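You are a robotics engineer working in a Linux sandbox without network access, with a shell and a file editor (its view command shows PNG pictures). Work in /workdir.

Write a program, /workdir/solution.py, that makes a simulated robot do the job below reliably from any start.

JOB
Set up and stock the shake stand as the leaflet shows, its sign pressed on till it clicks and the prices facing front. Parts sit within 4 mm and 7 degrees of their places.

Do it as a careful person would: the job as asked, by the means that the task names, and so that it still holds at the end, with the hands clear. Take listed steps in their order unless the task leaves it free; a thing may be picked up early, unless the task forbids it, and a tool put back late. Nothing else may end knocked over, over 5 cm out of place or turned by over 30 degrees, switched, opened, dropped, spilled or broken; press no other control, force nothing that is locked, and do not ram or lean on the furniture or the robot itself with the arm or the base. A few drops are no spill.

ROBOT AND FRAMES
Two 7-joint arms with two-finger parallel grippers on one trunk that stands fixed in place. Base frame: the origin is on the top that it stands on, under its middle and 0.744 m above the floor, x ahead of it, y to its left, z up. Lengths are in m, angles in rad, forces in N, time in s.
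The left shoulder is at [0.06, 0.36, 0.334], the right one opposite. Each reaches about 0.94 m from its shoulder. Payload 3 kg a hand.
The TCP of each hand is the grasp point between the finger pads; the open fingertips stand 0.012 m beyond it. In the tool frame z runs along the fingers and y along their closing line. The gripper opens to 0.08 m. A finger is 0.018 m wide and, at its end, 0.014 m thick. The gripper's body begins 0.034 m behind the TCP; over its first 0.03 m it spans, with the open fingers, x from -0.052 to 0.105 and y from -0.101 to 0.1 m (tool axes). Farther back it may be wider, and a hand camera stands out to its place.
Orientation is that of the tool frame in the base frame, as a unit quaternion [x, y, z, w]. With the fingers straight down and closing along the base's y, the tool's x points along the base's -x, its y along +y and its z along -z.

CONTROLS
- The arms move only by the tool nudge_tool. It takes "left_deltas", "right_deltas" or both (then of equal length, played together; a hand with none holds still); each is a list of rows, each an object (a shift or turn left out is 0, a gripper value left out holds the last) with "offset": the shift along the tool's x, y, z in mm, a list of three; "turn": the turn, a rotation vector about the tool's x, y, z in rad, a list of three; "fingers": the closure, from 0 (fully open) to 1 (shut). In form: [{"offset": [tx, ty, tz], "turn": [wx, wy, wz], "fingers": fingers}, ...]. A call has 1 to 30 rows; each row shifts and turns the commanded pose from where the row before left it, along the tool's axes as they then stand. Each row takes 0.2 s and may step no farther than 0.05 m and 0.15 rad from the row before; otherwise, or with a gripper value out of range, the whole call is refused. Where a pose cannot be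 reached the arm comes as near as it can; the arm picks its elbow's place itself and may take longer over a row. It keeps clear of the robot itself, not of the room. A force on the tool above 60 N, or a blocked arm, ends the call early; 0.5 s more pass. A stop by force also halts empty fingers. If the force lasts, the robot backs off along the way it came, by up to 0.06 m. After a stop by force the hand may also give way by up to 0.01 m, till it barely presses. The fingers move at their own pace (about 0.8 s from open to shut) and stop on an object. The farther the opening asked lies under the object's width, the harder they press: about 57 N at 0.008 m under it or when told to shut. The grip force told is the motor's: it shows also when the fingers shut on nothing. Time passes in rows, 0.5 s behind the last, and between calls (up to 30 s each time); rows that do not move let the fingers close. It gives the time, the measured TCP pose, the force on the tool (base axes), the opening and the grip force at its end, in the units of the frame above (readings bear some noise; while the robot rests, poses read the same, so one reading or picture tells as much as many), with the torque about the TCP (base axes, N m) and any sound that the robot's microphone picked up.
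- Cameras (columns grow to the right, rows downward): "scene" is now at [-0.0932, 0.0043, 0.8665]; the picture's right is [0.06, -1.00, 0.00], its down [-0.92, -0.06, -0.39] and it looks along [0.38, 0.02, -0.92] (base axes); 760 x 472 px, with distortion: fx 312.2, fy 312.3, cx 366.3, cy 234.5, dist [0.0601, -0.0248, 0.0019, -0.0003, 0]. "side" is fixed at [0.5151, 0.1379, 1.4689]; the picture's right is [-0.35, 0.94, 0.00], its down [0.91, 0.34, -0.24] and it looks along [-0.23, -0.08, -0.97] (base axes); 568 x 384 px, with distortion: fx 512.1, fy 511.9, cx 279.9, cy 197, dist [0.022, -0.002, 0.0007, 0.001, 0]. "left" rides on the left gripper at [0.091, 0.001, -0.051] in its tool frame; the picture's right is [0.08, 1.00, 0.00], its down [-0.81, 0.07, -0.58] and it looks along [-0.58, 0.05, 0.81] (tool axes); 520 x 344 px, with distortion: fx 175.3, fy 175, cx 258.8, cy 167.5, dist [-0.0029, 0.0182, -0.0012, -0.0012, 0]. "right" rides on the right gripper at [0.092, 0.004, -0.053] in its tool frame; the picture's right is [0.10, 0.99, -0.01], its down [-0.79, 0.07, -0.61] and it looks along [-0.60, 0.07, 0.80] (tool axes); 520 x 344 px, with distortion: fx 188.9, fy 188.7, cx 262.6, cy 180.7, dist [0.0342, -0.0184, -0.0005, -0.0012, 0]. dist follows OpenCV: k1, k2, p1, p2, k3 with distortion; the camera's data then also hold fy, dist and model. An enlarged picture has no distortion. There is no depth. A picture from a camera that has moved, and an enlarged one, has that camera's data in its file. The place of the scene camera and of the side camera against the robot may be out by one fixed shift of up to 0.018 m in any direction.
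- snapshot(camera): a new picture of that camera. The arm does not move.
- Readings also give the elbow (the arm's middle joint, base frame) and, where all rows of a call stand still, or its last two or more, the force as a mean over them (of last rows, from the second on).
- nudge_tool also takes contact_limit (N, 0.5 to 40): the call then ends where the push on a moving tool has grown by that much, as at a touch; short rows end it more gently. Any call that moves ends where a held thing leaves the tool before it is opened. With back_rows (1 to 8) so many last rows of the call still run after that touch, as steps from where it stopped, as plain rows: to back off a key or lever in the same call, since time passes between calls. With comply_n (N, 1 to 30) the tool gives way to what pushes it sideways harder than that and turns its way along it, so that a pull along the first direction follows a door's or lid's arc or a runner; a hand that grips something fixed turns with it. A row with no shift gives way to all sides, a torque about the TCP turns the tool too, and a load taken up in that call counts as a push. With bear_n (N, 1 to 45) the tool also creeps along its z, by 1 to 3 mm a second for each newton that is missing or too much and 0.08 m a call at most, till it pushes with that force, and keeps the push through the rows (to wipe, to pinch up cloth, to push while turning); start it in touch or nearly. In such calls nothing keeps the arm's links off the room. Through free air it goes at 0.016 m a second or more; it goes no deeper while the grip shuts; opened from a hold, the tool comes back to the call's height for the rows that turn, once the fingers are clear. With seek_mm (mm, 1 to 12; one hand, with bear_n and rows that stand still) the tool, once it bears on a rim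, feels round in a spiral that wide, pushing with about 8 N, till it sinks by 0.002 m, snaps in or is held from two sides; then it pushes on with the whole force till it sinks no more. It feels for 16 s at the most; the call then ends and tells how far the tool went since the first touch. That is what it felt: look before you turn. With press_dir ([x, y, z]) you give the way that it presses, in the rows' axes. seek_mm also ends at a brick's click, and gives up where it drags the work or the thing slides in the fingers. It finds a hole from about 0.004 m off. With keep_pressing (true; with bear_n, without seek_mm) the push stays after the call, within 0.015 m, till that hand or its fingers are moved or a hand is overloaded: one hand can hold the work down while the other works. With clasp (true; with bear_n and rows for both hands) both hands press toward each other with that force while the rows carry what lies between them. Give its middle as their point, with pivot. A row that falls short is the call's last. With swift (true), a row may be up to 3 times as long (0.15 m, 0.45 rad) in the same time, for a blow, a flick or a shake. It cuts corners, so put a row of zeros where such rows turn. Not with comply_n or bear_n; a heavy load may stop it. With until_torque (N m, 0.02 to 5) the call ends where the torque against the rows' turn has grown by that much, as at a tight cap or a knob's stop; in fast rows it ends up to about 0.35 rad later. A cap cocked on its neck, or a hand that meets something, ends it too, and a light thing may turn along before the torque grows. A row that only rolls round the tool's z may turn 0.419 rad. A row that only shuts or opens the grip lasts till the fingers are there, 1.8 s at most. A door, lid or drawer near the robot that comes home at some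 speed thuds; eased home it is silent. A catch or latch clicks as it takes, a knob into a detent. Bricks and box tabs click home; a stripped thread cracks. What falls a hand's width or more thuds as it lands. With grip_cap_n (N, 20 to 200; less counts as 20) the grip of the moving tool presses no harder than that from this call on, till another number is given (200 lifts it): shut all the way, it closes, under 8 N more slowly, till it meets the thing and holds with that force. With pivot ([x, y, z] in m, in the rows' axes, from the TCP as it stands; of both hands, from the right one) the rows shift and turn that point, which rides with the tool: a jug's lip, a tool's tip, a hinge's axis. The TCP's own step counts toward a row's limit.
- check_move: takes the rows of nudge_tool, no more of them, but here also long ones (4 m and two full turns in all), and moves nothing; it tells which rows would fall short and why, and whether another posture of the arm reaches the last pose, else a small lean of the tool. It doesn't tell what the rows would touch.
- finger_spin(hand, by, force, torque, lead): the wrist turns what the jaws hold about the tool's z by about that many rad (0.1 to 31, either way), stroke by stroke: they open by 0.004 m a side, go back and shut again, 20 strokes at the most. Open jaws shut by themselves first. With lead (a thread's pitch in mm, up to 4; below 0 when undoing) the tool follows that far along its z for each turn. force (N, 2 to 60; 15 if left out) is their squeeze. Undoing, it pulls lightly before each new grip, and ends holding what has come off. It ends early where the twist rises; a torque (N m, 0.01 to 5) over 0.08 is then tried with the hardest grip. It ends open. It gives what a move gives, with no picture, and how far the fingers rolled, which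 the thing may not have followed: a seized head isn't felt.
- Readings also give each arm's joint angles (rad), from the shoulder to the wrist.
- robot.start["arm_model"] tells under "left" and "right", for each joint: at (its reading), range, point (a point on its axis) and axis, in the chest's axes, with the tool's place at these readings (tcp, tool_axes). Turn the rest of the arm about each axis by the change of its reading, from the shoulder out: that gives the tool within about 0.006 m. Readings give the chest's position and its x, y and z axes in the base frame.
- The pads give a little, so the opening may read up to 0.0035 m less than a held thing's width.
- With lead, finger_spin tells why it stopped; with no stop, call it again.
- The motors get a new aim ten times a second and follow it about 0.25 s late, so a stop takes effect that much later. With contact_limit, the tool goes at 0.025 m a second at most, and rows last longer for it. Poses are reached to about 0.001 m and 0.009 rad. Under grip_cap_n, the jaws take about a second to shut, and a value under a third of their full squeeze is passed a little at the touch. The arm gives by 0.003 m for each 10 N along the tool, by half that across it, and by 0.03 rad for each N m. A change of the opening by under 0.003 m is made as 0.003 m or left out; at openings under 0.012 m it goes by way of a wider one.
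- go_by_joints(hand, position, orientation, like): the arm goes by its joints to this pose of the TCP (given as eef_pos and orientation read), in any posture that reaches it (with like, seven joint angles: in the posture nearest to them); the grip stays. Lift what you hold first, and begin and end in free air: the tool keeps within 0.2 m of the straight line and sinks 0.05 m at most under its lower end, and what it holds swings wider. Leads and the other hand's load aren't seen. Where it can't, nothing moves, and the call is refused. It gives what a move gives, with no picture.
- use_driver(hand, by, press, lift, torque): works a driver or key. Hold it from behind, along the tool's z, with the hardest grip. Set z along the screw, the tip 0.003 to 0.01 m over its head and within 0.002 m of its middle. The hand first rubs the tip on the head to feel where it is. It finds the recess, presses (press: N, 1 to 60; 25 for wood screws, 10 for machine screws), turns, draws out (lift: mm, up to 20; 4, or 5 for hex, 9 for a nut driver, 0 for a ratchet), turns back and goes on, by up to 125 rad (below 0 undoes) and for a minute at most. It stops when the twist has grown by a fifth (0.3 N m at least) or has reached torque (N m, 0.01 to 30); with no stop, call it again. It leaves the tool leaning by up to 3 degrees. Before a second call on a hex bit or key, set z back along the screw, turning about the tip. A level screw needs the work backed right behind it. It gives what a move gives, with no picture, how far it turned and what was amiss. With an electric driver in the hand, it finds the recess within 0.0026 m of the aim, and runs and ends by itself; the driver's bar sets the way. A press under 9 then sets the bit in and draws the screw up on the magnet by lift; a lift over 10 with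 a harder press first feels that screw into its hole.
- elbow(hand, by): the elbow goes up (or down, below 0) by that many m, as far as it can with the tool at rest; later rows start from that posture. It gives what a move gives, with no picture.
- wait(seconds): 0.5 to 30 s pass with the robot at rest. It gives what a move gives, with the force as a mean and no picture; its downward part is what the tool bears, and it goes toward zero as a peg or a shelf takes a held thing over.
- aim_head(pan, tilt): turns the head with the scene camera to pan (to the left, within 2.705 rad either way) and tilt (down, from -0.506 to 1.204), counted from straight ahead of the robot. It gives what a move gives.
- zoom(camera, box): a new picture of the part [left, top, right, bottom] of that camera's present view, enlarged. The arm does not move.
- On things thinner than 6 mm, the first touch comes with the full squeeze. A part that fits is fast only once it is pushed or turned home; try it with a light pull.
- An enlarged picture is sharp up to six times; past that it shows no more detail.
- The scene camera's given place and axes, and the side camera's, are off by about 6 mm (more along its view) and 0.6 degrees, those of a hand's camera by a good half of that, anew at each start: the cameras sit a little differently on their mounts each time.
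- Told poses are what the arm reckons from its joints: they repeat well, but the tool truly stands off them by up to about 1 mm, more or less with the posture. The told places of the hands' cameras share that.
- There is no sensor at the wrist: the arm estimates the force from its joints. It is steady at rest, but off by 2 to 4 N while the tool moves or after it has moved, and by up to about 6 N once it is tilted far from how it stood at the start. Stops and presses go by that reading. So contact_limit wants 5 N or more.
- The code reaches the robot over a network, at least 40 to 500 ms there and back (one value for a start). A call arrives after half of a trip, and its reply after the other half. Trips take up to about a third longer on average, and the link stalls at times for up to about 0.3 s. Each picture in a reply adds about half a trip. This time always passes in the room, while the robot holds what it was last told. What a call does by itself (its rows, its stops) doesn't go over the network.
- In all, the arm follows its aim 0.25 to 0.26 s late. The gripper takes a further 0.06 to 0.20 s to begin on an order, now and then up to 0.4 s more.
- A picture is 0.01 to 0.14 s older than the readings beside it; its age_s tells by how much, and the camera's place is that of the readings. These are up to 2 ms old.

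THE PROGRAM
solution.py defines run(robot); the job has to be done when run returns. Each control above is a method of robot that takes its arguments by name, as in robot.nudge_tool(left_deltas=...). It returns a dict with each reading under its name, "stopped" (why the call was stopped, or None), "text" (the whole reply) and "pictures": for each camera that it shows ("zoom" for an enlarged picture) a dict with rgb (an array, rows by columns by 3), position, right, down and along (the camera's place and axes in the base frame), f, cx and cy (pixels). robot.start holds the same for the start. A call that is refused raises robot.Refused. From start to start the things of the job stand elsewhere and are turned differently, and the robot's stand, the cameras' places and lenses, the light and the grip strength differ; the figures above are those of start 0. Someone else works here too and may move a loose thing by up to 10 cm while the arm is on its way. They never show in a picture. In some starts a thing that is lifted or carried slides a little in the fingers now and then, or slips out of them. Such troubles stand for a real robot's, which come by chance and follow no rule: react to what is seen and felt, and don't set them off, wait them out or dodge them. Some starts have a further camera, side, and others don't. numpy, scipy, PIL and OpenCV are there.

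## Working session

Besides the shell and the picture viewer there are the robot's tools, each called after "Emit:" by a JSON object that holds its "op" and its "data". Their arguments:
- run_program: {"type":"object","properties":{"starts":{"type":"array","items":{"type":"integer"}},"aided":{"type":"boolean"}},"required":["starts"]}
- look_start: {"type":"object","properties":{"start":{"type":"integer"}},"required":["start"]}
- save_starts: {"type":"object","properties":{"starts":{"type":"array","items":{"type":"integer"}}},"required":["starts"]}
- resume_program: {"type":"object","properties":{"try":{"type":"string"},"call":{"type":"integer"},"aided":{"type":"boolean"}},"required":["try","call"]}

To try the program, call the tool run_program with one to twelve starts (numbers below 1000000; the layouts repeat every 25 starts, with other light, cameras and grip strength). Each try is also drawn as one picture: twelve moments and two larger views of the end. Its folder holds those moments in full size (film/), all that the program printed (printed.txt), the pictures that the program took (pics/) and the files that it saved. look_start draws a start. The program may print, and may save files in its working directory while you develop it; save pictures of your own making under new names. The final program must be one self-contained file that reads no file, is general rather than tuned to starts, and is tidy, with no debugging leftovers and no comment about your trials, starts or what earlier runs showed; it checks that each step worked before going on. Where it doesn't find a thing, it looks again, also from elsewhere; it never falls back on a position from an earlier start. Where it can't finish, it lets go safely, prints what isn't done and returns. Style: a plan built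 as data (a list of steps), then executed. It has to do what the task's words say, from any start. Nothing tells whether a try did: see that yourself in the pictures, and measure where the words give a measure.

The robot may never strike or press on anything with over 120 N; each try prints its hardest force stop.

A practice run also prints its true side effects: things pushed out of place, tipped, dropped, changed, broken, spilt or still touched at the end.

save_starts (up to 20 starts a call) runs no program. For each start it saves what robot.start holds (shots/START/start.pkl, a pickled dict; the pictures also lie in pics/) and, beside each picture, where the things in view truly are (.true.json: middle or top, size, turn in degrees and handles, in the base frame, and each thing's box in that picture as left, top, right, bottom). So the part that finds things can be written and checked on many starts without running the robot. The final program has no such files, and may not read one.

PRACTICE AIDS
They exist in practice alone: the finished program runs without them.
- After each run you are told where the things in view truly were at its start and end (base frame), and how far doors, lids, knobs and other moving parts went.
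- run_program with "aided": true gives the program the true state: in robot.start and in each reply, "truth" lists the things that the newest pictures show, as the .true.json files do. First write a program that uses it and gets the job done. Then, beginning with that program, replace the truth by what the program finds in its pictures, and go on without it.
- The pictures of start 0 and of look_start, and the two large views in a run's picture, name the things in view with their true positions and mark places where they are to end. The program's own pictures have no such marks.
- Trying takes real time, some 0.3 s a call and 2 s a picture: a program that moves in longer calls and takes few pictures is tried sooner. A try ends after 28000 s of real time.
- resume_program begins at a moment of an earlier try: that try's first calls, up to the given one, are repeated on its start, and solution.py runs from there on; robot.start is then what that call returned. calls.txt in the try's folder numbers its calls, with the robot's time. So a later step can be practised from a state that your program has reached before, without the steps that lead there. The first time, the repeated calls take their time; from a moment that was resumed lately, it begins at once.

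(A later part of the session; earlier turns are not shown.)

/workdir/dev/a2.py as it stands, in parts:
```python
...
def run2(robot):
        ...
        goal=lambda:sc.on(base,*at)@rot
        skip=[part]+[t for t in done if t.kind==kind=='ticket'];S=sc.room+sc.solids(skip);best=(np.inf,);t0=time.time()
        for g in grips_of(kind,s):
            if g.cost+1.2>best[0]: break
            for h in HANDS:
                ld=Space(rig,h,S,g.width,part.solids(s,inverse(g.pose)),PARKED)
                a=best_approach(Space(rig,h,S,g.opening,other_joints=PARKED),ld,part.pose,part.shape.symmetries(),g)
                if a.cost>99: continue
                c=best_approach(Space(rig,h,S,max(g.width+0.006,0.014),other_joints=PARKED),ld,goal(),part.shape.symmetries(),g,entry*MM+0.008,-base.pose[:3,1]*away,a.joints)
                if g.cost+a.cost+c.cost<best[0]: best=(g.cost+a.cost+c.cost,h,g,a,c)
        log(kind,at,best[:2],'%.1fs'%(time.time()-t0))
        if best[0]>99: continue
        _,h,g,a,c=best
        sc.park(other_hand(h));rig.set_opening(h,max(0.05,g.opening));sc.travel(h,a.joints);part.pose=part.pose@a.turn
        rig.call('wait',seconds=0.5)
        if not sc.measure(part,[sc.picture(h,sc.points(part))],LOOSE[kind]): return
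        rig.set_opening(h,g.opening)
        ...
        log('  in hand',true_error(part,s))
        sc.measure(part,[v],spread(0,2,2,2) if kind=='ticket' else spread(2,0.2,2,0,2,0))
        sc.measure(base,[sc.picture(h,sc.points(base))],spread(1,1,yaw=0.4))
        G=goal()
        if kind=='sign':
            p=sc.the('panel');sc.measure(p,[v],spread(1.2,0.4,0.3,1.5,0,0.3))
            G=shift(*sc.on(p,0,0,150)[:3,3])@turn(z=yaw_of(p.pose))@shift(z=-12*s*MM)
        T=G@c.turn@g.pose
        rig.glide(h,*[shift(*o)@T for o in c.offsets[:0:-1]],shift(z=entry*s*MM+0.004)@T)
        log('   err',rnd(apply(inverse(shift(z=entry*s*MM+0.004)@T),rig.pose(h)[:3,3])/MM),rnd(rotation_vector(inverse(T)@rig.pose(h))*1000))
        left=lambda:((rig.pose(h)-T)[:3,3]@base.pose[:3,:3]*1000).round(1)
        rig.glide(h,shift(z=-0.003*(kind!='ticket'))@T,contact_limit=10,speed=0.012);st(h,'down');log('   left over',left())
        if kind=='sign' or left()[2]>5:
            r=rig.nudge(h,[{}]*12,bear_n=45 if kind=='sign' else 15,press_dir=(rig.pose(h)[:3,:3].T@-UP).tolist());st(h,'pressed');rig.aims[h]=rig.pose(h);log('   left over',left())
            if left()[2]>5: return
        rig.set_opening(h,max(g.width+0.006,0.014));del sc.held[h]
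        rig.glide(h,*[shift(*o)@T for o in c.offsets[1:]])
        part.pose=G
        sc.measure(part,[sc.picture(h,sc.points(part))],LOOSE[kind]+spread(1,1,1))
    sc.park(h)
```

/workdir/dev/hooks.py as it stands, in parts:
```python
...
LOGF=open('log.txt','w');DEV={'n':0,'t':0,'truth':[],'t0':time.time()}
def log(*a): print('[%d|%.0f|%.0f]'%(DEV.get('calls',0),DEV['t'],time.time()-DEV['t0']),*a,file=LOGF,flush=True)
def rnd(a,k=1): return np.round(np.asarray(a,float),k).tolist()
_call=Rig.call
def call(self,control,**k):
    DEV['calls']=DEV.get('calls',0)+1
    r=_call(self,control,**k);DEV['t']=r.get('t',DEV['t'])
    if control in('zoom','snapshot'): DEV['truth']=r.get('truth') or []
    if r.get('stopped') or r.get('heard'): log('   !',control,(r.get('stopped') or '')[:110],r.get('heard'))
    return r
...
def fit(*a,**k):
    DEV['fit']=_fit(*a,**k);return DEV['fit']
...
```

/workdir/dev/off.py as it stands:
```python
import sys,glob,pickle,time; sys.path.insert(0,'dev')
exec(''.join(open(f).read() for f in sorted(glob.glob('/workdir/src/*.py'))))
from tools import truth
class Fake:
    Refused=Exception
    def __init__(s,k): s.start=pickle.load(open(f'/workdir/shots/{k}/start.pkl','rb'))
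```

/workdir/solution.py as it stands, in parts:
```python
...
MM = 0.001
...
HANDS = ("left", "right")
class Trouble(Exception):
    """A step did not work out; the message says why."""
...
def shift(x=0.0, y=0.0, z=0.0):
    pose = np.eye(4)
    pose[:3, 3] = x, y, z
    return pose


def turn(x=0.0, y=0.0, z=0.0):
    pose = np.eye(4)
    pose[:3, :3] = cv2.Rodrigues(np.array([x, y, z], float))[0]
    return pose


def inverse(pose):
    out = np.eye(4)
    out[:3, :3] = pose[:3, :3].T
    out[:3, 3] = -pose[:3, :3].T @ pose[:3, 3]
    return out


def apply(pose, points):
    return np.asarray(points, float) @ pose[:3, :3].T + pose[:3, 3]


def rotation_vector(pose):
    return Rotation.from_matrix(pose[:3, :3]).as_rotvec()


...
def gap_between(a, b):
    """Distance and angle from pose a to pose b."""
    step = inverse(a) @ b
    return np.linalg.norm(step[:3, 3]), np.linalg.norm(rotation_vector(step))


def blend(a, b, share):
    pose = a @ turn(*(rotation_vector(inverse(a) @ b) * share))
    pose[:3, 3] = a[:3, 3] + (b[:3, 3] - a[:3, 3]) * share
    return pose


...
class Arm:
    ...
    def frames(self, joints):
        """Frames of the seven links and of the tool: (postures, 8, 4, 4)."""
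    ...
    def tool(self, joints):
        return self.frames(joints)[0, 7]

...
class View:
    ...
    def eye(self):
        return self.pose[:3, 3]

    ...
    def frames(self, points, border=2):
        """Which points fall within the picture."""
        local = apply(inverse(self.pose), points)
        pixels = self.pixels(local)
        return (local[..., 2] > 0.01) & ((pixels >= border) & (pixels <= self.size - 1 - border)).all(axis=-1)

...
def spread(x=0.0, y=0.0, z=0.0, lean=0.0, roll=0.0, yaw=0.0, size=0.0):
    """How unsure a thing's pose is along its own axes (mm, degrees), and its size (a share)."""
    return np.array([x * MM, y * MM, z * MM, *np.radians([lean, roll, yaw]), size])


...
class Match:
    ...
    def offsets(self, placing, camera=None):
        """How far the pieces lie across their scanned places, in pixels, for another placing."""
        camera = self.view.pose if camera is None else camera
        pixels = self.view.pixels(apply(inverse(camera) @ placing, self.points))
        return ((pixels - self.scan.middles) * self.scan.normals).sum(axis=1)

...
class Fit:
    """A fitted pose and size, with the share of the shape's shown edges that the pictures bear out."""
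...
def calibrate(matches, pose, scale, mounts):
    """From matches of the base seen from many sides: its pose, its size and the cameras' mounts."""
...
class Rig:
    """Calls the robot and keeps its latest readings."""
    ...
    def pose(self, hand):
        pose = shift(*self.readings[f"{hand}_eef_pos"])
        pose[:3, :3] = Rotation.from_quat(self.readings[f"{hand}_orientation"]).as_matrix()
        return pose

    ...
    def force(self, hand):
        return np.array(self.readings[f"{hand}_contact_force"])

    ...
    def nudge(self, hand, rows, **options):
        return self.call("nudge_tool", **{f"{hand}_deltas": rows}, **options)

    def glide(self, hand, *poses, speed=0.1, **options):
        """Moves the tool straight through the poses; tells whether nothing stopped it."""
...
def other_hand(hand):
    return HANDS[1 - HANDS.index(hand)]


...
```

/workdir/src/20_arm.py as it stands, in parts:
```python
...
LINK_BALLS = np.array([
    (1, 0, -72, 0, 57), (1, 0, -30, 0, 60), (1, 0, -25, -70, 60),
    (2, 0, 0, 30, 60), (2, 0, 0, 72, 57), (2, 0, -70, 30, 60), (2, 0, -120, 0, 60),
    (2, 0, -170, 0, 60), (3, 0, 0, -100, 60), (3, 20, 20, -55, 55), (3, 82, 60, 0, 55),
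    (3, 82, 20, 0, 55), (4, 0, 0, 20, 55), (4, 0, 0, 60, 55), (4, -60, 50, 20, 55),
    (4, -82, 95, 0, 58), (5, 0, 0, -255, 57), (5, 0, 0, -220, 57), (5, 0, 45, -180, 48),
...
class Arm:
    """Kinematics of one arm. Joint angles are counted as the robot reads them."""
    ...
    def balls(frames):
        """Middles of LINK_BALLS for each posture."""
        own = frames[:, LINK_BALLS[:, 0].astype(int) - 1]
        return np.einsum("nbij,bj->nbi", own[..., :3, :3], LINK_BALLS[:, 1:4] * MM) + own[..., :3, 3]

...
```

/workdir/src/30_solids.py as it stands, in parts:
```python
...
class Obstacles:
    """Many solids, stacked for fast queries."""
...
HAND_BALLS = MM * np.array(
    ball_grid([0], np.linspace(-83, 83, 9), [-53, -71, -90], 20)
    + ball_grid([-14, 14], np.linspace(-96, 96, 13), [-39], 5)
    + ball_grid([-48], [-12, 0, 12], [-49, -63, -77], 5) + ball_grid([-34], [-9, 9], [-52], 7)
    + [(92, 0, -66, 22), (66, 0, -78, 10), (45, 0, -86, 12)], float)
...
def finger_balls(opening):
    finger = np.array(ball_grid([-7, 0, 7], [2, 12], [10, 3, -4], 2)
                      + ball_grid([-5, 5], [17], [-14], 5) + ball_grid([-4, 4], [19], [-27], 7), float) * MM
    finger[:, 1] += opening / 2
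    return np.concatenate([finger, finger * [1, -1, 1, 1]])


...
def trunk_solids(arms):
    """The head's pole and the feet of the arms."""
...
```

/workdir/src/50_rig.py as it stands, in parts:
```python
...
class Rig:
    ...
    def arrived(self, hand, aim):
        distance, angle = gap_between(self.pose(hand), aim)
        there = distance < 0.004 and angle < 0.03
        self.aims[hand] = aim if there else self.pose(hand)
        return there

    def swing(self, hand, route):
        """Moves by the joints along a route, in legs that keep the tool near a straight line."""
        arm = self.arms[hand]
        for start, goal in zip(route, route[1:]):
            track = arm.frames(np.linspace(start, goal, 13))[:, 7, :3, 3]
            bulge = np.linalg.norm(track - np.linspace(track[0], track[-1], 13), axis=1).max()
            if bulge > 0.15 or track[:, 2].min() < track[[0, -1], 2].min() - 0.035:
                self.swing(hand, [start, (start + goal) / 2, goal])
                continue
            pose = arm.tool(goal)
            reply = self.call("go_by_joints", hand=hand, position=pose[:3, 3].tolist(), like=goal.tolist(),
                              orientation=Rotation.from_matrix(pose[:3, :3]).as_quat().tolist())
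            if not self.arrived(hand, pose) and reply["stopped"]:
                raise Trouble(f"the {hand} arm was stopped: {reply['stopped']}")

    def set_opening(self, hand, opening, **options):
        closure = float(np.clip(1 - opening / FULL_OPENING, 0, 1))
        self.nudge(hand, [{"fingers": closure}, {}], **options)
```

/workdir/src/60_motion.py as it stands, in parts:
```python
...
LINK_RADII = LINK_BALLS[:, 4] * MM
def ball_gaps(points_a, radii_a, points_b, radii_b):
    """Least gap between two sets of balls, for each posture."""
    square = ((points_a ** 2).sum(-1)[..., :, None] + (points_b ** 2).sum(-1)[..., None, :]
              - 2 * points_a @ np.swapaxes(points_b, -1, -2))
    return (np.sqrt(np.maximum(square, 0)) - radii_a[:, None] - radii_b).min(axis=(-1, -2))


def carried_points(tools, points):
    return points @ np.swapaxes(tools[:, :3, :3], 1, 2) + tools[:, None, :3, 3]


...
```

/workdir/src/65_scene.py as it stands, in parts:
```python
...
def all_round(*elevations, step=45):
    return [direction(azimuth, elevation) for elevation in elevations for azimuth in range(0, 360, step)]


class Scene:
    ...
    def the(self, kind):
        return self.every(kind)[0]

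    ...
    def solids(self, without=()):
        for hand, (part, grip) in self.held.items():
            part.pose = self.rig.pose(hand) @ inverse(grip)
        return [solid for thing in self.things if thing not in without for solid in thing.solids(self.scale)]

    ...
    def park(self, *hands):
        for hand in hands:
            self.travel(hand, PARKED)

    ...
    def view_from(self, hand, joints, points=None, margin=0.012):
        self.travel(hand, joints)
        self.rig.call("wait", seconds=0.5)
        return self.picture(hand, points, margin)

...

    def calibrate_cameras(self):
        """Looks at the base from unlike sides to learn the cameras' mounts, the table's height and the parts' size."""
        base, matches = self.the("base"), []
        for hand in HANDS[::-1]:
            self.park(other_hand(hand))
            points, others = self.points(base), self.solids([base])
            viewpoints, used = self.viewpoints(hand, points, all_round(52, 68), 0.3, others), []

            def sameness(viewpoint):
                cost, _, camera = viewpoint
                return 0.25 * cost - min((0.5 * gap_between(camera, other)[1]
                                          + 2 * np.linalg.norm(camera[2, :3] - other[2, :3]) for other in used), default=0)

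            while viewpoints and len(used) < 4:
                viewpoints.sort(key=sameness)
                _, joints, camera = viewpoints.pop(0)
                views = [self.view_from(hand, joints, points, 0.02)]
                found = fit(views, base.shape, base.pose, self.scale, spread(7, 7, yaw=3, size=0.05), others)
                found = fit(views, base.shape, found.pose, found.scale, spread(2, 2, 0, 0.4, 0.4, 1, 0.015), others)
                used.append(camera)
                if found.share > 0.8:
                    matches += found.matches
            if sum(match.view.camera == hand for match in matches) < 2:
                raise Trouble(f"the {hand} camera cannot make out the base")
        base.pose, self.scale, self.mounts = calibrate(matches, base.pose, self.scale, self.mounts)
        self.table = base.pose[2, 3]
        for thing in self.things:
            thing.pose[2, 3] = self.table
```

Emit:
{"op": "run_program", "data": {"starts": [5], "aided": true}}

```text
start 5: the program ran to its end; ended at 103 s after 60 calls; force stops 0; side effects: shake back is still touched; picture: runs/010_start5/film.png
truly, at the start (base frame, m): stand base middle [0.392, -0.178, 0.02], turned 106.0 degrees; punched back panel middle [0.503, 0.143, 0.073], turned -70.0 degrees; lane divider middle [0.416, 0.244, 0.03], turned 110.0 degrees; lane divider middle [0.502, 0.01, 0.03], turned 110.0 degrees; price ticket middle [0.411, 0.109, 0.023], turned 110.0 degrees; shake bottle middle [0.248, -0.358, 0.055], turned 93.0 degrees; shake bottle middle [0.172, -0.616, 0.055], turned -103.0 degrees; price ticket middle [0.435, 0.044, 0.023], turned 110.0 degrees; shake bottle middle [0.293, -0.434, 0.055], turned -85.0 degrees; shake bottle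 middle [0.347, -0.507, 0.055], turned 24.0 degrees; price ticket middle [0.387, 0.174, 0.023], turned 110.0 degrees; shake bottle middle [0.378, -0.662, 0.055], turned 5.0 degrees; shake bottle middle [0.421, -0.383, 0.055], turned 109.0 degrees; header sign middle [0.463, 0.129, 0.03], turned 110.0 degrees; stand leaflet middle [0.63, -0.555, 0.14], turned -90.0 degrees; slotted block middle [0.459, 0.127, 0.006], turned -70.0 degrees
truly, at the end (base frame, m): stand base middle [0.392, -0.178, 0.02], turned 106.0 degrees; punched back panel middle [0.33, -0.196, 0.11], turned -74.0 degrees; lane divider middle [0.416, 0.244, 0.03], turned 110.0 degrees; lane divider middle [0.502, 0.01, 0.03], turned 110.0 degrees; price ticket middle [0.411, 0.109, 0.023], turned 110.0 degrees; shake bottle middle [0.248, -0.358, 0.055], turned 93.0 degrees; shake bottle middle [0.172, -0.616, 0.055], turned -103.0 degrees; price ticket middle [0.435, 0.044, 0.023], turned 110.0 degrees; shake bottle middle [0.293, -0.434, 0.055], turned -85.0 degrees; shake bottle middle [0.347, -0.507, 0.055], turned 24.0 degrees; price ticket middle [0.387, 0.174, 0.023], turned 110.0 degrees; shake bottle middle [0.378, -0.662, 0.055], turned 5.0 degrees; shake bottle middle [0.421, -0.383, 0.055], turned 109.0 degrees; header sign middle [0.463, 0.129, 0.03], turned 110.0 degrees; slotted block middle [0.459, 0.127, 0.006], turned -70.0 degrees
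truly, parts that move: purple trigger turns from 0 (shut) to 20 (open) degrees: -0 at the start, -0 to -0 on the way, -0 at the end; yellow trigger turns from 0 (shut) to 20 (open) degrees: -0 at the start, -0 to -0 on the way, -0 at the end; blue trigger turns from 0 (shut) to 20 (open) degrees: -0 at the start, -0 to -0 on the way, -0 at the end
```

```bash
cd /workdir; cut -c1-200 $(ls -d runs/* | tail -1)/log.txt
```

```text
[34|66|42] calibrated 0.9149796062493903 -0.0015218038266629611 TRUE [0.4, 0.5, -0.4] yaw 0.4 tilt 0 {'left': ([-2.3, 2.5, -2.8], [2.1, -0.9, 0.8]), 'right': ([2.4, -3.1, 2.1], [-8.5, 0.7, 6.2]), 'sce
[42|77|50]   measure rack [10, 11] False 0.56 moved [9.3, 0.7, 0.0] [0.0, 0.0, -0.1] TRUE [-3.6, 2.1, -0.7] yaw -0.4 tilt 0
[42|77|50]   measure rack [10, 11] False 0.60 moved [-1.0, 0.7, 0.0] [0.0, 0.0, -0.1] TRUE [-3.6, 2.1, -0.7] yaw -0.4 tilt 0
[42|77|50]   measure panel [10, 11] True 0.89 moved [-2.3, 2.1, -0.1] [3.2, 0.0, 0.1] TRUE [-0.9, 0.3, 0.6] yaw -0.5 tilt 3
[42|77|50]   measure sign [10, 11] True 0.77 moved [-2.3, -0.4, 0.6] [-2.6, 0.0, -0.1] TRUE [-1.7, 1.6, -1.0] yaw -0.4 tilt 0
[42|77|50]   measure divider [10, 11] True 0.99 moved [1.3, 2.4, -0.4] [-2.4, 0.0, -0.1] TRUE [1.3, 1.2, 0.0] yaw -0.3 tilt 0
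[42|77|50]   measure divider [10, 11] True 0.91 moved [2.3, -0.7, 0.6] [-2.3, -0.0, -0.1] TRUE [-0.7, 2.1, -1.0] yaw -0.3 tilt 0
[42|77|50]   measure ticket [10, 11] True 0.91 moved [3.8, -0.2, -0.3] [1.4, 0.0, -0.1] TRUE [0.3, -0.7, 0.2] yaw -0.3 tilt 0
[42|77|50]   measure ticket [10, 11] True 0.86 moved [2.7, -0.9, 0.0] [-0.4, 0.0, -0.3] TRUE [0.7, -0.3, -0.2] yaw -0.1 tilt 0
[42|77|50]   measure ticket [10, 11] True 0.86 moved [2.1, -0.8, 0.0] [0.0, 0.0, -0.1] TRUE [0.7, -0.1, -0.2] yaw -0.3 tilt 0
[42|77|51] panel (0, 72.4, 14.0) (np.float64(0.299275828439601), 'left') 0.4s
[46|82|53]   measure panel [12] True 0.93 moved [-1.8, 0.5, 0.0] [-0.0, 0.0, -0.2] TRUE [0.9, -0.2, 0.6] yaw -0.2 tilt 3
[50|88|57]    shut open 0.0026 grip 27.5 F [0.8, -0.5, 0.1] M [0.19, 0.11, -0.14]
[55|96|66]    carried open 0.0026 grip 27.8 F [-0.3, 0.1, -1.3] M [-0.12, 0.09, 0.04]
[56|96|67]   in hand TRUE [0.7, -0.6, 0.0] yaw 0.3 tilt 0
[56|96|67]   measure panel [13] True 0.91 moved [-0.6, 0.3, 4.5] [0.0, -0.2, 0.0] TRUE [1.4, -0.9, -4.5] yaw 0.3 tilt 0
[57|96|67]   measure base [14] True 0.92 moved [0.3, -1.0, 0.0] [0.0, 0.0, 0.0] TRUE [0.1, 1.5, -0.4] yaw 0.4 tilt 0
[58|99|70]    err [-0.2, 0.1, -0.3] [-3.2, 2.4, -0.7]
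[59|100|72]    ! nudge_tool stopped in row 5 (left hand): the force on the tool changed by as much as was asked; the commanded pose now li None
[59|100|72]    down open 0.0026 grip 27.8 F [0.2, 1.5, 0.5] M [-0.23, 0.1, -0.01]
[59|100|72]    left over [ 0.2  0.2 30. ]
[60|103|76]    pressed open 0.0026 grip 27.9 F [-2.4, 9.8, 13.7] M [-0.21, 0.12, 0.03]
[60|103|76]    left over [ 0.5  0.  29.7]
```

```bash
cd /workdir && cat > dev/e6.py <<'E'
def run(robot):
    rig=Rig(robot);h='left';T=rig.pose(h);R=turn(z=np.radians(105.5))[:3,:3]
    for y in np.arange(-3,7.1,0.5):
        P=shift(*R[:,1]*y*MM)@T
        rig.glide(h,P);rig.glide(h,shift(z=-0.011)@P,speed=0.006,contact_limit=6)
        print(y,((rig.pose(h)-T)[:3,3]@R*1000).round(1),(rotation_vector(rig.pose(h)@inverse(T))@R*1000).round(),(rig.force(h)@R).round(1))
        rig.glide(h,P)
E
cat src/*.py dev/e6.py > solution.py
```

```text
(no output)
```

Emit:
{"op": "resume_program", "data": {"try": "runs/010_start5", "call": 58, "aided": true}}

```text
start 5: the program ran to its end; ended at 187 s after 63 calls; force stops 0; side effects: shake back is still touched; picture: runs/011_start5/film.png
truly, at the start (base frame, m): stand base middle [0.392, -0.178, 0.02], turned 106.0 degrees; punched back panel middle [0.503, 0.143, 0.073], turned -70.0 degrees; lane divider middle [0.416, 0.244, 0.03], turned 110.0 degrees; lane divider middle [0.502, 0.01, 0.03], turned 110.0 degrees; price ticket middle [0.411, 0.109, 0.023], turned 110.0 degrees; shake bottle middle [0.248, -0.358, 0.055], turned 93.0 degrees; shake bottle middle [0.172, -0.616, 0.055], turned -103.0 degrees; price ticket middle [0.435, 0.044, 0.023], turned 110.0 degrees; shake bottle middle [0.293, -0.434, 0.055], turned -85.0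 degrees; shake bottle middle [0.347, -0.507, 0.055], turned 24.0 degrees; price ticket middle [0.387, 0.174, 0.023], turned 110.0 degrees; shake bottle middle [0.378, -0.662, 0.055], turned 5.0 degrees; shake bottle middle [0.421, -0.383, 0.055], turned 109.0 degrees; header sign middle [0.463, 0.129, 0.03], turned 110.0 degrees; stand leaflet middle [0.63, -0.555, 0.14], turned -90.0 degrees; slotted block middle [0.459, 0.127, 0.006], turned -70.0 degrees
truly, at the end (base frame, m): stand base middle [0.392, -0.178, 0.02], turned 106.0 degrees; punched back panel middle [0.323, -0.197, 0.115], turned -74.0 degrees; lane divider middle [0.416, 0.244, 0.03], turned 110.0 degrees; lane divider middle [0.502, 0.01, 0.03], turned 110.0 degrees; price ticket middle [0.411, 0.109, 0.023], turned 110.0 degrees; shake bottle middle [0.248, -0.358, 0.055], turned 93.0 degrees; shake bottle middle [0.172, -0.616, 0.055], turned -103.0 degrees; price ticket middle [0.435, 0.044, 0.023], turned 110.0 degrees; shake bottle middle [0.293, -0.434, 0.055], turned -85.0 degrees; shake bottle middle [0.347, -0.507, 0.055], turned 24.0 degrees; price ticket middle [0.387, 0.174, 0.023], turned 110.0 degrees; shake bottle middle [0.378, -0.662, 0.055], turned 5.0 degrees; shake bottle middle [0.421, -0.383, 0.055], turned 109.0 degrees; header sign middle [0.463, 0.129, 0.03], turned 110.0 degrees; slotted block middle [0.459, 0.127, 0.006], turned -70.0 degrees
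truly, parts that move: purple trigger turns from 0 (shut) to 20 (open) degrees: -0 at the start, -0 to -0 on the way, -0 at the end
-3.0 [ 0.1 -2.8 -3.8] [0. 3. 2.] [-0.5  0.2 -0.4]
-2.5 [-0.5 -2.9 -3.8] [0. 3. 2.] [1.  0.1 1.5]
-2.0 [ 0.4 -1.8 -3.8] [0. 3. 2.] [ 0.7 -0.1  0.2]
-1.5 [-0.4 -1.7 -4. ] [ 0. -0. -7.] [ 0.  -0.6 -0.6]
-1.0 [ 0.4 -0.4 -6.5] [  6. -11.  -1.] [ 0.7  0.  -1.7]
-0.5 [-0.  -1.2 -3.8] [-5.  4. -0.] [-0.3 -0.3 -1.3]
0.0 [  0.3   0.6 -10.9] [ 1. -2.  6.] [-0.2 -0.   0.5]
0.5 [  0.3   0.7 -11.2] [ 2. -3.  6.] [ 0.9 -1.  -0.3]
1.0 [  0.4   0.7 -11.1] [ 1. -2.  6.] [ 0.7 -0.3 -0.4]
1.5 [  0.4   1.4 -11.2] [-1.  4.  3.] [-0.1 -1.3 -0.9]
2.0 [ 0.3  2.2 -4.5] [2. 4. 3.] [-0.  -1.1 -1.4]
2.5 [  0.1   1.7 -10.5] [-3. -2.  3.] [ 1.4 -1.2 -0.3]
3.0 [  0.6   2.5 -10.5] [-2. -1. -0.] [-0.5 -1.8 -1.7]
3.5 [-0.2  3.7 -3.9] [-1.  4.  2.] [ 0.1  0.2 -1.8]
4.0 [-0.   3.6 -3.3] [ 3. -8. -1.] [-0.3 -0.1 -0.6]
4.5 [-0.   4.4 -3.7] [-4.  2. -0.] [-0.1  0.5  0.9]
5.0 [ 0.4  4.8 -3.7] [ 3.  2. -0.] [ 0.8 -0.  -0.7]
5.5 [-0.6  6.2 -3.6] [-3.  0.  2.] [ 0.6 -1.  -0.5]
6.0 [ 0.   5.4 -3.8] [4. 1. 0.] [ 0.8 -0.9 -0.3]
6.5 [ 0.5  6.4 -3.7] [-0. -0. -1.] [ 0.7 -0.4 -1. ]
7.0 [-0.4  7.8 -3.8] [-4. -1. -1.] [ 0.7  0.  -0.7]
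```

```bash
cd /workdir && cat > dev/e6.py <<'E'
def run(robot):
    rig=Rig(robot);h='left';R=turn(z=np.radians(105.5))[:3,:3];T=shift(*R[:,1]*1.3*MM)@rig.pose(h)
    rep=lambda:(((rig.pose(h)-T)[:3,3]@R*1000).round(1),(rotation_vector(rig.pose(h)@inverse(T))@R*1000).round(),(rig.force(h)@R).round(1))
    for mode in('seek','wig'):
      for x,y,a in[(0,-1.7,0),(0,-3,0),(0,3,0),(3.5,0,0),(-3,2.5,0),(0,0,1.2),(0,2,-0.8)]:
        P=shift(*R@[x,y,0]*MM)@T@turn(z=np.radians(a))
        rig.glide(h,P);rig.glide(h,shift(z=-0.011)@P,speed=0.008,contact_limit=6);t=rig.readings['t'];z0=rep()[0][2]
        if mode=='seek': r=rig.nudge(h,[{}]*5,bear_n=10,seek_mm=4)
        else:
            pts=np.array([(0,0)]+[(0.8*k*np.sin(k*2.2),[0,2,0,-2,0,3,0,-3,0,4,0,-4][k]) for k in range(1,12)]+[(0,0)]);pts[:,0]*=0.35
            r=rig.nudge(h,[{'offset':[*d,0]} for d in np.diff(pts,axis=0).tolist()],bear_n=6)
        print(mode,x,y,a,z0,*rep(),round(rig.readings['t']-t,1),r['stopped'],[(k,v) for k,v in r.items() if 'seek' in k or 'felt' in k]);rig.aims[h]=rig.pose(h)
        Q=rig.pose(h);Q[2,3]=T[2,3];rig.glide(h,Q)
E
cat src/*.py dev/e6.py > solution.py
```

```text
(no output)
```

Emit:
{"op": "resume_program", "data": {"try": "runs/010_start5", "call": 58, "aided": true}}

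```text
start 5: the program ran to its end; ended at 221 s after 56 calls; force stops 0; side effects: shake back is still touched; picture: runs/012_start5/film.png
truly, at the start (base frame, m): stand base middle [0.392, -0.178, 0.02], turned 106.0 degrees; punched back panel middle [0.503, 0.143, 0.073], turned -70.0 degrees; lane divider middle [0.416, 0.244, 0.03], turned 110.0 degrees; lane divider middle [0.502, 0.01, 0.03], turned 110.0 degrees; price ticket middle [0.411, 0.109, 0.023], turned 110.0 degrees; shake bottle middle [0.248, -0.358, 0.055], turned 93.0 degrees; shake bottle middle [0.172, -0.616, 0.055], turned -103.0 degrees; price ticket middle [0.435, 0.044, 0.023], turned 110.0 degrees; shake bottle middle [0.293, -0.434, 0.055], turned -85.0 degrees; shake bottle middle [0.347, -0.507, 0.055], turned 24.0 degrees; price ticket middle [0.387, 0.174, 0.023], turned 110.0 degrees; shake bottle middle [0.378, -0.662, 0.055], turned 5.0 degrees; shake bottle middle [0.421, -0.383, 0.055], turned 109.0 degrees; header sign middle [0.463, 0.129, 0.03], turned 110.0 degrees; stand leaflet middle [0.63, -0.555, 0.14], turned -90.0 degrees; slotted block middle [0.459, 0.127, 0.006], turned -70.0 degrees
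truly, at the end (base frame, m): stand base middle [0.392, -0.178, 0.02], turned 105.0 degrees; punched back panel middle [0.331, -0.208, 0.115], turned -74.0 degrees; lane divider middle [0.416, 0.244, 0.03], turned 110.0 degrees; lane divider middle [0.502, 0.01, 0.03], turned 110.0 degrees; price ticket middle [0.411, 0.109, 0.023], turned 110.0 degrees; shake bottle middle [0.248, -0.358, 0.055], turned 93.0 degrees; shake bottle middle [0.172, -0.616, 0.055], turned -103.0 degrees; price ticket middle [0.435, 0.044, 0.023], turned 110.0 degrees; shake bottle middle [0.293, -0.434, 0.055], turned -85.0 degrees; shake bottle middle [0.347, -0.507, 0.055], turned 24.0 degrees; price ticket middle [0.387, 0.174, 0.023], turned 110.0 degrees; shake bottle middle [0.378, -0.662, 0.055], turned 5.0 degrees; shake bottle middle [0.421, -0.383, 0.055], turned 109.0 degrees; header sign middle [0.463, 0.129, 0.03], turned 110.0 degrees; slotted block middle [0.459, 0.127, 0.006], turned -70.0 degrees
seek 0 -1.7 0 -4.8 [  0.6  -1.  -35.3] [ 3. -0.  2.] [-0.1 -0.3  1.2] 4.2 stopped in row 5 (left hand): it sank and bears again, or is held from two sides; the commanded pose is now the measured one []
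seek 0 -3 0 -4.2 [  4.2  -1.2 -17.1] [  2. 120.   2.] [1.3 0.9 0.6] 6.3 stopped in row 5 (left hand): it sank and bears again, or is held from two sides; the commanded pose is now the measured one []
seek 0 3 0 -0.5 [  0.6  -1.  -35.6] [  6. -41.   2.] [0.5 0.9 0.7] 11.0 stopped in row 5 (left hand): it sank and bears again, or is held from two sides; the commanded pose is now the measured one []
seek 3.5 0 0 -8.1 [  5.4  -0.2 -21. ] [ -1. 143.   1.] [-0.5  0.2  1. ] 4.9 stopped in row 5 (left hand): it sank and bears again, or is held from two sides; the commanded pose is now the measured one []
seek -3 2.5 0 -9.8 [  0.9   0.5 -20.5] [ -3. 126.  -1.] [ 1.2 -0.4  0. ] 4.8 stopped in row 5 (left hand): it sank and bears again, or is held from two sides; the commanded pose is now the measured one []
seek 0 0 1.2 -10.7 [  4.9  -0.7 -20.9] [  4. 106. -18.] [-0.5 -0.5  0.5] 5.1 stopped in row 5 (left hand): it sank and bears again, or is held from two sides; the commanded pose is now the measured one []
seek 0 2 -0.8 -11.1 [  3.3  -2.2 -20.5] [22. 70. -4.] [-1.2 -0.4 -1.5] 6.2 stopped in row 5 (left hand): it sank and bears again, or is held from two sides; the commanded pose is now the measured one []
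wig 0 -1.7 0 -11.9 [ -1.   -1.1 -18.1] [ 5. 19.  4.] [0.7 0.6 3.8] 3.0 None []
wig 0 -3 0 -13.3 [ -0.1  -3.1 -18.2] [ 5.  4. -1.] [-0.2  3.3  3.2] 3.0 None []
wig 0 3 0 -13.2 [  0.3   2.  -18.5] [-11.  -8.  -1.] [ 1.  -1.4  3.6] 3.0 None []
wig 3.5 0 0 -13.5 [  3.9  -0.3 -20.8] [ 5.  4. -1.] [ 1.1 -1.4  3.4] 3.0 None []
wig -3 2.5 0 -13.5 [ -2.5   2.2 -20.1] [-7. -0.  4.] [ 1.4 -2.4  3.7] 3.0 None []
wig 0 0 1.2 -12.7 [ -0.8  -0.  -20.4] [  2.  -6. -13.] [ 2.8 -1.   5.2] 3.0 None []
wig 0 2 -0.8 -13.5 [  0.    1.7 -20.6] [-4. -5. -1.] [-0.3 -2.3  2.7] 3.0 None []
```

```bash
cd /workdir && python3 - <<'E'
s=open('src/65_scene.py').read()
s=s[:s.index("    def calibrate_cameras")]+'''    def unlike_views(self, hand, thing):
        """Views of a thing from near and far, each from a side and at a slant unlike the others."""
        points, hiding, used = self.points(thing), self.solids([thing]), []

        def merit(viewpoint):
            cost, _, camera = viewpoint
            return min((0.5 * gap_between(camera, other)[1] + 2 * np.linalg.norm(camera[2, :3] - other[2, :3])
                        + np.linalg.norm(camera[:3, 2] - other[:3, 2]) for other in used), default=0) - 0.25 * cost

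        for distance, count in ((0.36, 2), (0.21, 3)):
            viewpoints = self.viewpoints(hand, points, all_round(50, 68, step=60), distance, hiding)
            for _ in range(min(count, len(viewpoints))):
                viewpoints.sort(key=merit)
                _, joints, camera = viewpoints.pop()
                used.append(camera)
                yield self.view_from(hand, joints, points)

    def calibrate_cameras(self):
        """Learns the cameras' mounts, the table's height and the parts' size from views of the base."""
        base, matches = self.the("base"), []
        for hand in HANDS[::-1]:
            self.park(other_hand(hand))
            for view in self.unlike_views(hand, base):
                found = Fit(base.pose, self.scale)
                for spreads in (spread(7, 7, yaw=3, size=0.05), spread(2, 2, 0, 0.4, 0.4, 1, 0.015)):
                    found = fit([view], base.shape, found.pose, found.scale, spreads, self.solids([base]))
                if found.share > 0.8:
                    matches += found.matches
            if sum(match.view.camera == hand for match in matches) < 3:
                raise Trouble(f"the {hand} camera cannot make out the base")
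        base.pose, self.scale, self.mounts = calibrate(matches, base.pose, self.scale, self.mounts)
        self.table = base.pose[2, 3]
        for thing in self.things:
            thing.pose[2, 3] = self.table
'''
open('src/65_scene.py','w').write(s)
s=open('dev/a2.py').read()
s=s.replace("""        rig.glide(h,*[shift(*o)@T for o in c.offsets[:0:-1]],shift(z=entry*s*MM+0.004)@T)
        log('   err',rnd(apply(inverse(shift(z=entry*s*MM+0.004)@T),rig.pose(h)[:3,3])/MM),rnd(rotation_vector(inverse(T)@rig.pose(h))*1000))
""","""        rig.glide(h,*[shift(*o)@T for o in c.offsets[:0:-1]]);F=np.eye(4)
        for up in(0.006,0.002):
            W=shift(z=entry*s*MM+up)@T;rig.glide(h,W@F,speed=0.015);e=inverse(W)@rig.pose(h);F=F@blend(np.eye(4),inverse(e),0.8)
            log('   err',rnd(e[:3,3]/MM),rnd(rotation_vector(e)*1000))
""").replace("@T,contact_limit=10,speed=0.012)","@T@F,contact_limit=8,speed=0.01)").replace("entry*MM+0.008","entry*MM+0.012")
s=s.replace("if kind=='sign' or left()[2]>5:","if left()[2]>entry*s-3: return\n        if kind=='sign':")
open('dev/a2.py','w').write(s)
E
cat src/*.py dev/hooks.py dev/a2.py > solution.py
```

```text
(no output)
```

Emit:
{"op": "run_program", "data": {"starts": [5], "aided": true}}

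```text
start 5: the program ran to its end; ended at 44 s after 21 calls; force stops 0; side effects: none; picture: runs/013_start5/film.png
truly, at the start (base frame, m): stand base middle [0.392, -0.178, 0.02], turned 106.0 degrees; punched back panel middle [0.503, 0.143, 0.073], turned -70.0 degrees; lane divider middle [0.416, 0.244, 0.03], turned 110.0 degrees; lane divider middle [0.502, 0.01, 0.03], turned 110.0 degrees; price ticket middle [0.411, 0.109, 0.023], turned 110.0 degrees; shake bottle middle [0.248, -0.358, 0.055], turned 93.0 degrees; shake bottle middle [0.172, -0.616, 0.055], turned -103.0 degrees; price ticket middle [0.435, 0.044, 0.023], turned 110.0 degrees; shake bottle middle [0.293, -0.434, 0.055], turned -85.0 degrees; shake bottle middle [0.347, -0.507, 0.055], turned 24.0 degrees; price ticket middle [0.387, 0.174, 0.023], turned 110.0 degrees; shake bottle middle [0.378, -0.662, 0.055], turned 5.0 degrees; shake bottle middle [0.421, -0.383, 0.055], turned 109.0 degrees; header sign middle [0.463, 0.129, 0.03], turned 110.0 degrees; stand leaflet middle [0.63, -0.555, 0.14], turned -90.0 degrees; slotted block middle [0.459, 0.127, 0.006], turned -70.0 degrees
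truly, at the end (base frame, m): stand base middle [0.392, -0.178, 0.02], turned 106.0 degrees; punched back panel middle [0.503, 0.143, 0.073], turned -70.0 degrees; lane divider middle [0.416, 0.244, 0.03], turned 110.0 degrees; lane divider middle [0.502, 0.01, 0.03], turned 110.0 degrees; price ticket middle [0.411, 0.109, 0.023], turned 110.0 degrees; shake bottle middle [0.248, -0.358, 0.055], turned 93.0 degrees; shake bottle middle [0.172, -0.616, 0.055], turned -103.0 degrees; price ticket middle [0.435, 0.044, 0.023], turned 110.0 degrees; shake bottle middle [0.293, -0.434, 0.055], turned -85.0 degrees; shake bottle middle [0.347, -0.507, 0.055], turned 24.0 degrees; price ticket middle [0.387, 0.174, 0.023], turned 110.0 degrees; shake bottle middle [0.378, -0.662, 0.055], turned 5.0 degrees; shake bottle middle [0.421, -0.383, 0.055], turned 109.0 degrees; header sign middle [0.463, 0.129, 0.03], turned 110.0 degrees; slotted block middle [0.459, 0.127, 0.006], turned -70.0 degrees; yellow trigger middle [0.324, 0.548, 0.144], turned to -0.0 degrees (shut 0.0, open 20.0)
truly, parts that move: purple trigger turns from 0 (shut) to 20 (open) degrees: -0 at the start, -0 to -0 on the way, -0 at the end; yellow trigger turns from 0 (shut) to 20 (open) degrees: -0 at the start, -0 to -0 on the way, -0 at the end
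```

```bash
cd /workdir; cut -c1-170 $(ls -d runs/* | tail -1)/log.txt
```

```text
[21|44|28] Traceback (most recent call last):
  File "solution.py", line 682, in call
    reply = getattr(self.robot, control)(**arguments)
           ~~~~~~~~~~~~^^
Refused: it found no way there; nothing moved

The above exception was the direct cause of the following exception:

Traceback (most recent call last):
  File "solution.py", line 1208, in run
    try: run2(robot)
         ~~~~^^^^^^^
  File "solution.py", line 1215, in run2
    stock();sc.calibrate_cameras();s=sc.scale;log('calibrated',s,sc.table,true_error(base,s),{h:(rnd(m[:3,3]/MM),rnd(rotation_vector(m)*1000)) for h,m in sc.mounts.items(
            ~~~~~~~~~~~~~~~~~~~~^^
  File "solution.py", line 1074, in calibrate_cameras
    for view in self.unlike_views(hand, base):
                ~~~~~~~~~~~~~~~~~^^^^^^^^^^^^
  File "solution.py", line 1067, in unlike_views
    yield self.view_from(hand, joints, points)
          ~~~~~~~~~~~~~~^^^^^^^^^^^^^^^^^^^^^^
  File "solution.py", line 1033, in view_from
    self.travel(hand, joints)
    ~~~~~~~~~~~^^^^^^^^^^^^^^
  File "solution.py", line 976, in travel
    self.rig.swing(hand, route)
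    ~~~~~~~~~~~~~~^^^^^^^^^^^^^
  File "solution.py", line 742, in swing
    self.swing(hand, [start, (start + goal) / 2, goal])
    ~~~~~~~~~~^^^^^^^^^^^^^^^^^^^^^^^^^^^^^^^^^^^^^^^^^
  File "solution.py", line 745, in swing
    reply = self.call("go_by_joints", hand=hand, position=pose[:3, 3].tolist(), like=goal.tolist(),
  File "solution.py", line 1168, in call
    r=_call(self,control,**k);DEV['t']=r.get('t',DEV['t'])
  File "solution.py", line 684, in call
    raise Trouble(f"{control} was refused: {refusal}") from refusal
<run_path>.Trouble: go_by_joints was refused: it found no way there; nothing moved
```

```bash
cd /workdir && python3 - <<'E'
s=open('src/50_rig.py').read()
a=s.index("    def swing(");b=s.index("    def set_opening")
s=s[:a]+'''    def swing(self, hand, goal, halvings=3):
        """Moves straight by the joints, in legs that keep the tool near a straight line."""
        arm, start = self.arms[hand], self.joints(hand)
        track = arm.frames(np.linspace(start, goal, 13))[:, 7, :3, 3]
        bulge = np.linalg.norm(track - np.linspace(track[0], track[-1], 13), axis=1).max()
        if not halvings or (bulge < 0.15 and track[:, 2].min() > track[[0, -1], 2].min() - 0.035):
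            pose = arm.tool(goal)
            try:
                reply = self.call("go_by_joints", hand=hand, position=pose[:3, 3].tolist(), like=goal.tolist(),
                                  orientation=Rotation.from_matrix(pose[:3, :3]).as_quat().tolist())
            except Trouble:
                if not halvings:
                    raise
            else:
                if not self.arrived(hand, pose) and reply["stopped"]:
                    raise Trouble(f"the {hand} arm was stopped: {reply['stopped']}")
                return
        self.swing(hand, (start + goal) / 2, halvings - 1)
        self.swing(hand, goal, halvings - 1)

'''+s[b:]
open('src/50_rig.py','w').write(s)
s=open('src/65_scene.py').read()
s=s.replace("        self.rig.swing(hand, route)","        for posture in route[1:]:\n            self.rig.swing(hand, posture)")
open('src/65_scene.py','w').write(s)
s=open('dev/hooks.py').read()
s=s.replace("    r=_call(self,control,**k);DEV['t']","""    if control=='go_by_joints': q0=self.joints(k['hand'])
    try: r=_call(self,control,**k)
    except Trouble as e:
        log('   REFUSED',e,*((k['hand'],q0.tolist(),rnd(k['like'],3)) if control=='go_by_joints' else ()));raise
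    if control=='go_by_joints':
        print(k['hand'],q0.tolist(),rnd(k['like'],3),round(r['t']-DEV['t'],1),file=SWINGS,flush=True)
        if np.abs(self.joints(k['hand'])-k['like']).max()>0.12: log('   ODD POSTURE',k['hand'],q0.tolist(),rnd(k['like'],3),self.joints(k['hand']).tolist())
    DEV['t']""").replace("LOGF=","SWINGS=open('swings.txt','w');LOGF=")
open('dev/hooks.py','w').write(s)
E
cat src/*.py dev/hooks.py dev/a2.py > solution.py
```

```text
(no output)
```

Emit:
{"op": "run_program", "data": {"starts": [5], "aided": true}}

```text
start 5: the program ran to its end; ended at 42 s after 24 calls; force stops 0; side effects: none; picture: runs/014_start5/film.png
truly, at the start (base frame, m): stand base middle [0.392, -0.178, 0.02], turned 106.0 degrees; punched back panel middle [0.503, 0.143, 0.073], turned -70.0 degrees; lane divider middle [0.416, 0.244, 0.03], turned 110.0 degrees; lane divider middle [0.502, 0.01, 0.03], turned 110.0 degrees; price ticket middle [0.411, 0.109, 0.023], turned 110.0 degrees; shake bottle middle [0.248, -0.358, 0.055], turned 93.0 degrees; shake bottle middle [0.172, -0.616, 0.055], turned -103.0 degrees; price ticket middle [0.435, 0.044, 0.023], turned 110.0 degrees; shake bottle middle [0.293, -0.434, 0.055], turned -85.0 degrees; shake bottle middle [0.347, -0.507, 0.055], turned 24.0 degrees; price ticket middle [0.387, 0.174, 0.023], turned 110.0 degrees; shake bottle middle [0.378, -0.662, 0.055], turned 5.0 degrees; shake bottle middle [0.421, -0.383, 0.055], turned 109.0 degrees; header sign middle [0.463, 0.129, 0.03], turned 110.0 degrees; stand leaflet middle [0.63, -0.555, 0.14], turned -90.0 degrees; slotted block middle [0.459, 0.127, 0.006], turned -70.0 degrees
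truly, at the end (base frame, m): stand base middle [0.392, -0.178, 0.02], turned 106.0 degrees; punched back panel middle [0.503, 0.143, 0.073], turned -70.0 degrees; lane divider middle [0.416, 0.244, 0.03], turned 110.0 degrees; lane divider middle [0.502, 0.01, 0.03], turned 110.0 degrees; price ticket middle [0.411, 0.109, 0.023], turned 110.0 degrees; shake bottle middle [0.248, -0.358, 0.055], turned 93.0 degrees; shake bottle middle [0.172, -0.616, 0.055], turned -103.0 degrees; price ticket middle [0.435, 0.044, 0.023], turned 110.0 degrees; shake bottle middle [0.293, -0.434, 0.055], turned -85.0 degrees; shake bottle middle [0.347, -0.507, 0.055], turned 24.0 degrees; price ticket middle [0.387, 0.174, 0.023], turned 110.0 degrees; shake bottle middle [0.378, -0.662, 0.055], turned 5.0 degrees; shake bottle middle [0.421, -0.383, 0.055], turned 109.0 degrees; header sign middle [0.463, 0.129, 0.03], turned 110.0 degrees; slotted block middle [0.459, 0.127, 0.006], turned -70.0 degrees; yellow trigger middle [0.324, 0.548, 0.144], turned to -0.0 degrees (shut 0.0, open 20.0)
truly, parts that move: purple trigger turns from 0 (shut) to 20 (open) degrees: -0 at the start, -0 to -0 on the way, -0 at the end; yellow trigger turns from 0 (shut) to 20 (open) degrees: -0 at the start, -0 to -0 on the way, -0 at the end
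```

```bash
cd /workdir; cut -c1-230 $(ls -d runs/* | tail -1)/log.txt
```

```text
[21|41|26]    REFUSED go_by_joints was refused: it found no way there; nothing moved right [0.08, 0.449, 0.977, 2.548, -1.045, 1.496, -0.688] [-0.571, 0.68, 1.746, 2.912, -1.633, 1.62, 0.182]
[23|42|27]    REFUSED go_by_joints was refused: it found no way there; nothing moved right [-0.232, 0.531, 1.351, 2.733, -1.328, 1.524, -0.257] [-0.571, 0.68, 1.746, 2.912, -1.633, 1.62, 0.182]
[24|42|27]    REFUSED go_by_joints was refused: it found no way there; nothing moved right [-0.232, 0.531, 1.351, 2.733, -1.328, 1.524, -0.257] [-0.401, 0.606, 1.548, 2.822, -1.481, 1.572, -0.037]
[24|42|27] Traceback (most recent call last):
  File "solution.py", line 682, in call
    reply = getattr(self.robot, control)(**arguments)
           ~~~~~~~~~~~~^^
Refused: it found no way there; nothing moved

The above exception was the direct cause of the following exception:

Traceback (most recent call last):
  File "solution.py", line 1221, in run
    try: run2(robot)
         ~~~~^^^^^^^
  File "solution.py", line 1228, in run2
    stock();sc.calibrate_cameras();s=sc.scale;log('calibrated',s,sc.table,true_error(base,s),{h:(rnd(m[:3,3]/MM),rnd(rotation_vector(m)*1000)) for h,m in sc.mounts.items()});stock()
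            ~~~~~~~~~~~~~~~~~~~~^^
  File "solution.py", line 1080, in calibrate_cameras
    for view in self.unlike_views(hand, base):
                ~~~~~~~~~~~~~~~~~^^^^^^^^^^^^
  File "solution.py", line 1073, in unlike_views
    yield self.view_from(hand, joints, points)
          ~~~~~~~~~~~~~~^^^^^^^^^^^^^^^^^^^^^^
  File "solution.py", line 1039, in view_from
    self.travel(hand, joints)
    ~~~~~~~~~~~^^^^^^^^^^^^^^
  File "solution.py", line 982, in travel
    self.rig.swing(hand, posture)
    ~~~~~~~~~~~~~~^^^^^^^^^^^^^^^
  File "solution.py", line 753, in swing
    self.swing(hand, goal, halvings - 1)
    ~~~~~~~~~~^^^^^^^^^^^^^^^^^^^^^^^^^^
  File "solution.py", line 753, in swing
    self.swing(hand, goal, halvings - 1)
    ~~~~~~~~~~^^^^^^^^^^^^^^^^^^^^^^^^^^
  File "solution.py", line 752, in swing
    self.swing(hand, (start + goal) / 2, halvings - 1)
    ~~~~~~~~~~^^^^^^^^^^^^^^^^^^^^^^^^^^^^^^^^^^^^^^^^
  File "solution.py", line 743, in swing
    reply = self.call("go_by_joints", hand=hand, position=pose[:3, 3].tolist(), like=goal.tolist(),
  File "solution.py", line 1175, in call
    try: r=_call(self,control,**k)
           ~~~~~^^^^^^^^^^^^^^^^^^
  File "solution.py", line 684, in call
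    raise Trouble(f"{control} was refused: {refusal}") from refusal
<run_path>.Trouble: go_by_joints was refused: it found no way there; nothing moved
```

```bash
cd /workdir && cat > dev/gaps.py <<'E'
def pair_gaps(rig,h,q,other=None):
    arm=rig.arms[h];F=arm.frames(np.array(q));L=Arm.balls(F);n=LINK_BALLS[:,0];o={}
    hb=np.concatenate([HAND_BALLS,finger_balls(0.08)]);H=carried_points(F[:,7],hb[:,:3])
    G={k:(L[:,n==k],LINK_RADII[n==k]) for k in range(1,8)};G[8]=(H,hb[:,3])
    S=trunk_solids(rig.arms.values());own,oth=(S[3:7],S[7:]) if h=='left' else (S[7:],S[3:7])
    for a in range(3,9):
        for b in range(1,a-2): o['%d-%d'%(a,b)]=ball_gaps(*G[a],*G[b])
        for nm,s in(('pole',S[:3]),('own',own),('oth',oth)): o['%d-%s'%(a,nm)]=(Obstacles(s).distance(G[a][0])-G[a][1]).min(1)
    o['7-5']=ball_gaps(*G[7],*G[5])
    return o
def tight(rig,h,q): return [(k,round(v[0]*1000)) for k,v in sorted(pair_gaps(rig,h,q).items(),key=lambda x:x[1][0])[:5]]
E
cat > dev/t6.py <<'E'
exec(open('dev/off.py').read());exec(open('dev/gaps.py').read())
rig=Rig(Fake(0))
for q in([-0.232, 0.531, 1.351, 2.733, -1.328, 1.524, -0.257],[-0.401, 0.606, 1.548, 2.822, -1.481, 1.572, -0.037],[0.267,-0.358,-0.026,2.854,0.565,0.648,-0.805],[-0.122, -1.244, 1.728, 2.798, -2.379, -0.367, -3.377],[0.848, -0.283, 0.068, 2.819, 2.361, -0.34, -1.801]): print(tight(rig,'right',q),rig.arms['right'].tool(np.array(q))[:3,3].round(2))
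print(rig.arms['right'].low,rig.arms['right'].high)
E
python3 dev/t6.py
```

```text
[('7-5', 20), ('5-2', 46), ('8-5', 63), ('6-pole', 92), ('7-pole', 112)] [ 0.28 -0.15  0.11]
[('5-2', 15), ('7-5', 20), ('6-pole', 71), ('8-5', 73), ('5-own', 100)] [ 0.27 -0.14  0.12]
[('7-5', 20), ('8-5', 50), ('5-2', 86), ('6-1', 160), ('5-1', 161)] [ 0.4  -0.24  0.2 ]
[('7-5', 20), ('5-pole', 50), ('6-2', 56), ('5-2', 59), ('8-5', 64)] [ 0.24 -0.16  0.13]
[('7-5', 20), ('8-5', 64), ('5-2', 91), ('6-1', 109), ('8-own', 116)] [ 0.32 -0.2   0.2 ]
[-2.86234 -1.72788 -2.86234  0.10472 -2.86234 -0.57596 -3.64774] [2.86234 1.72788 2.86234 3.03687 2.86234 3.12414 2.07694]
```

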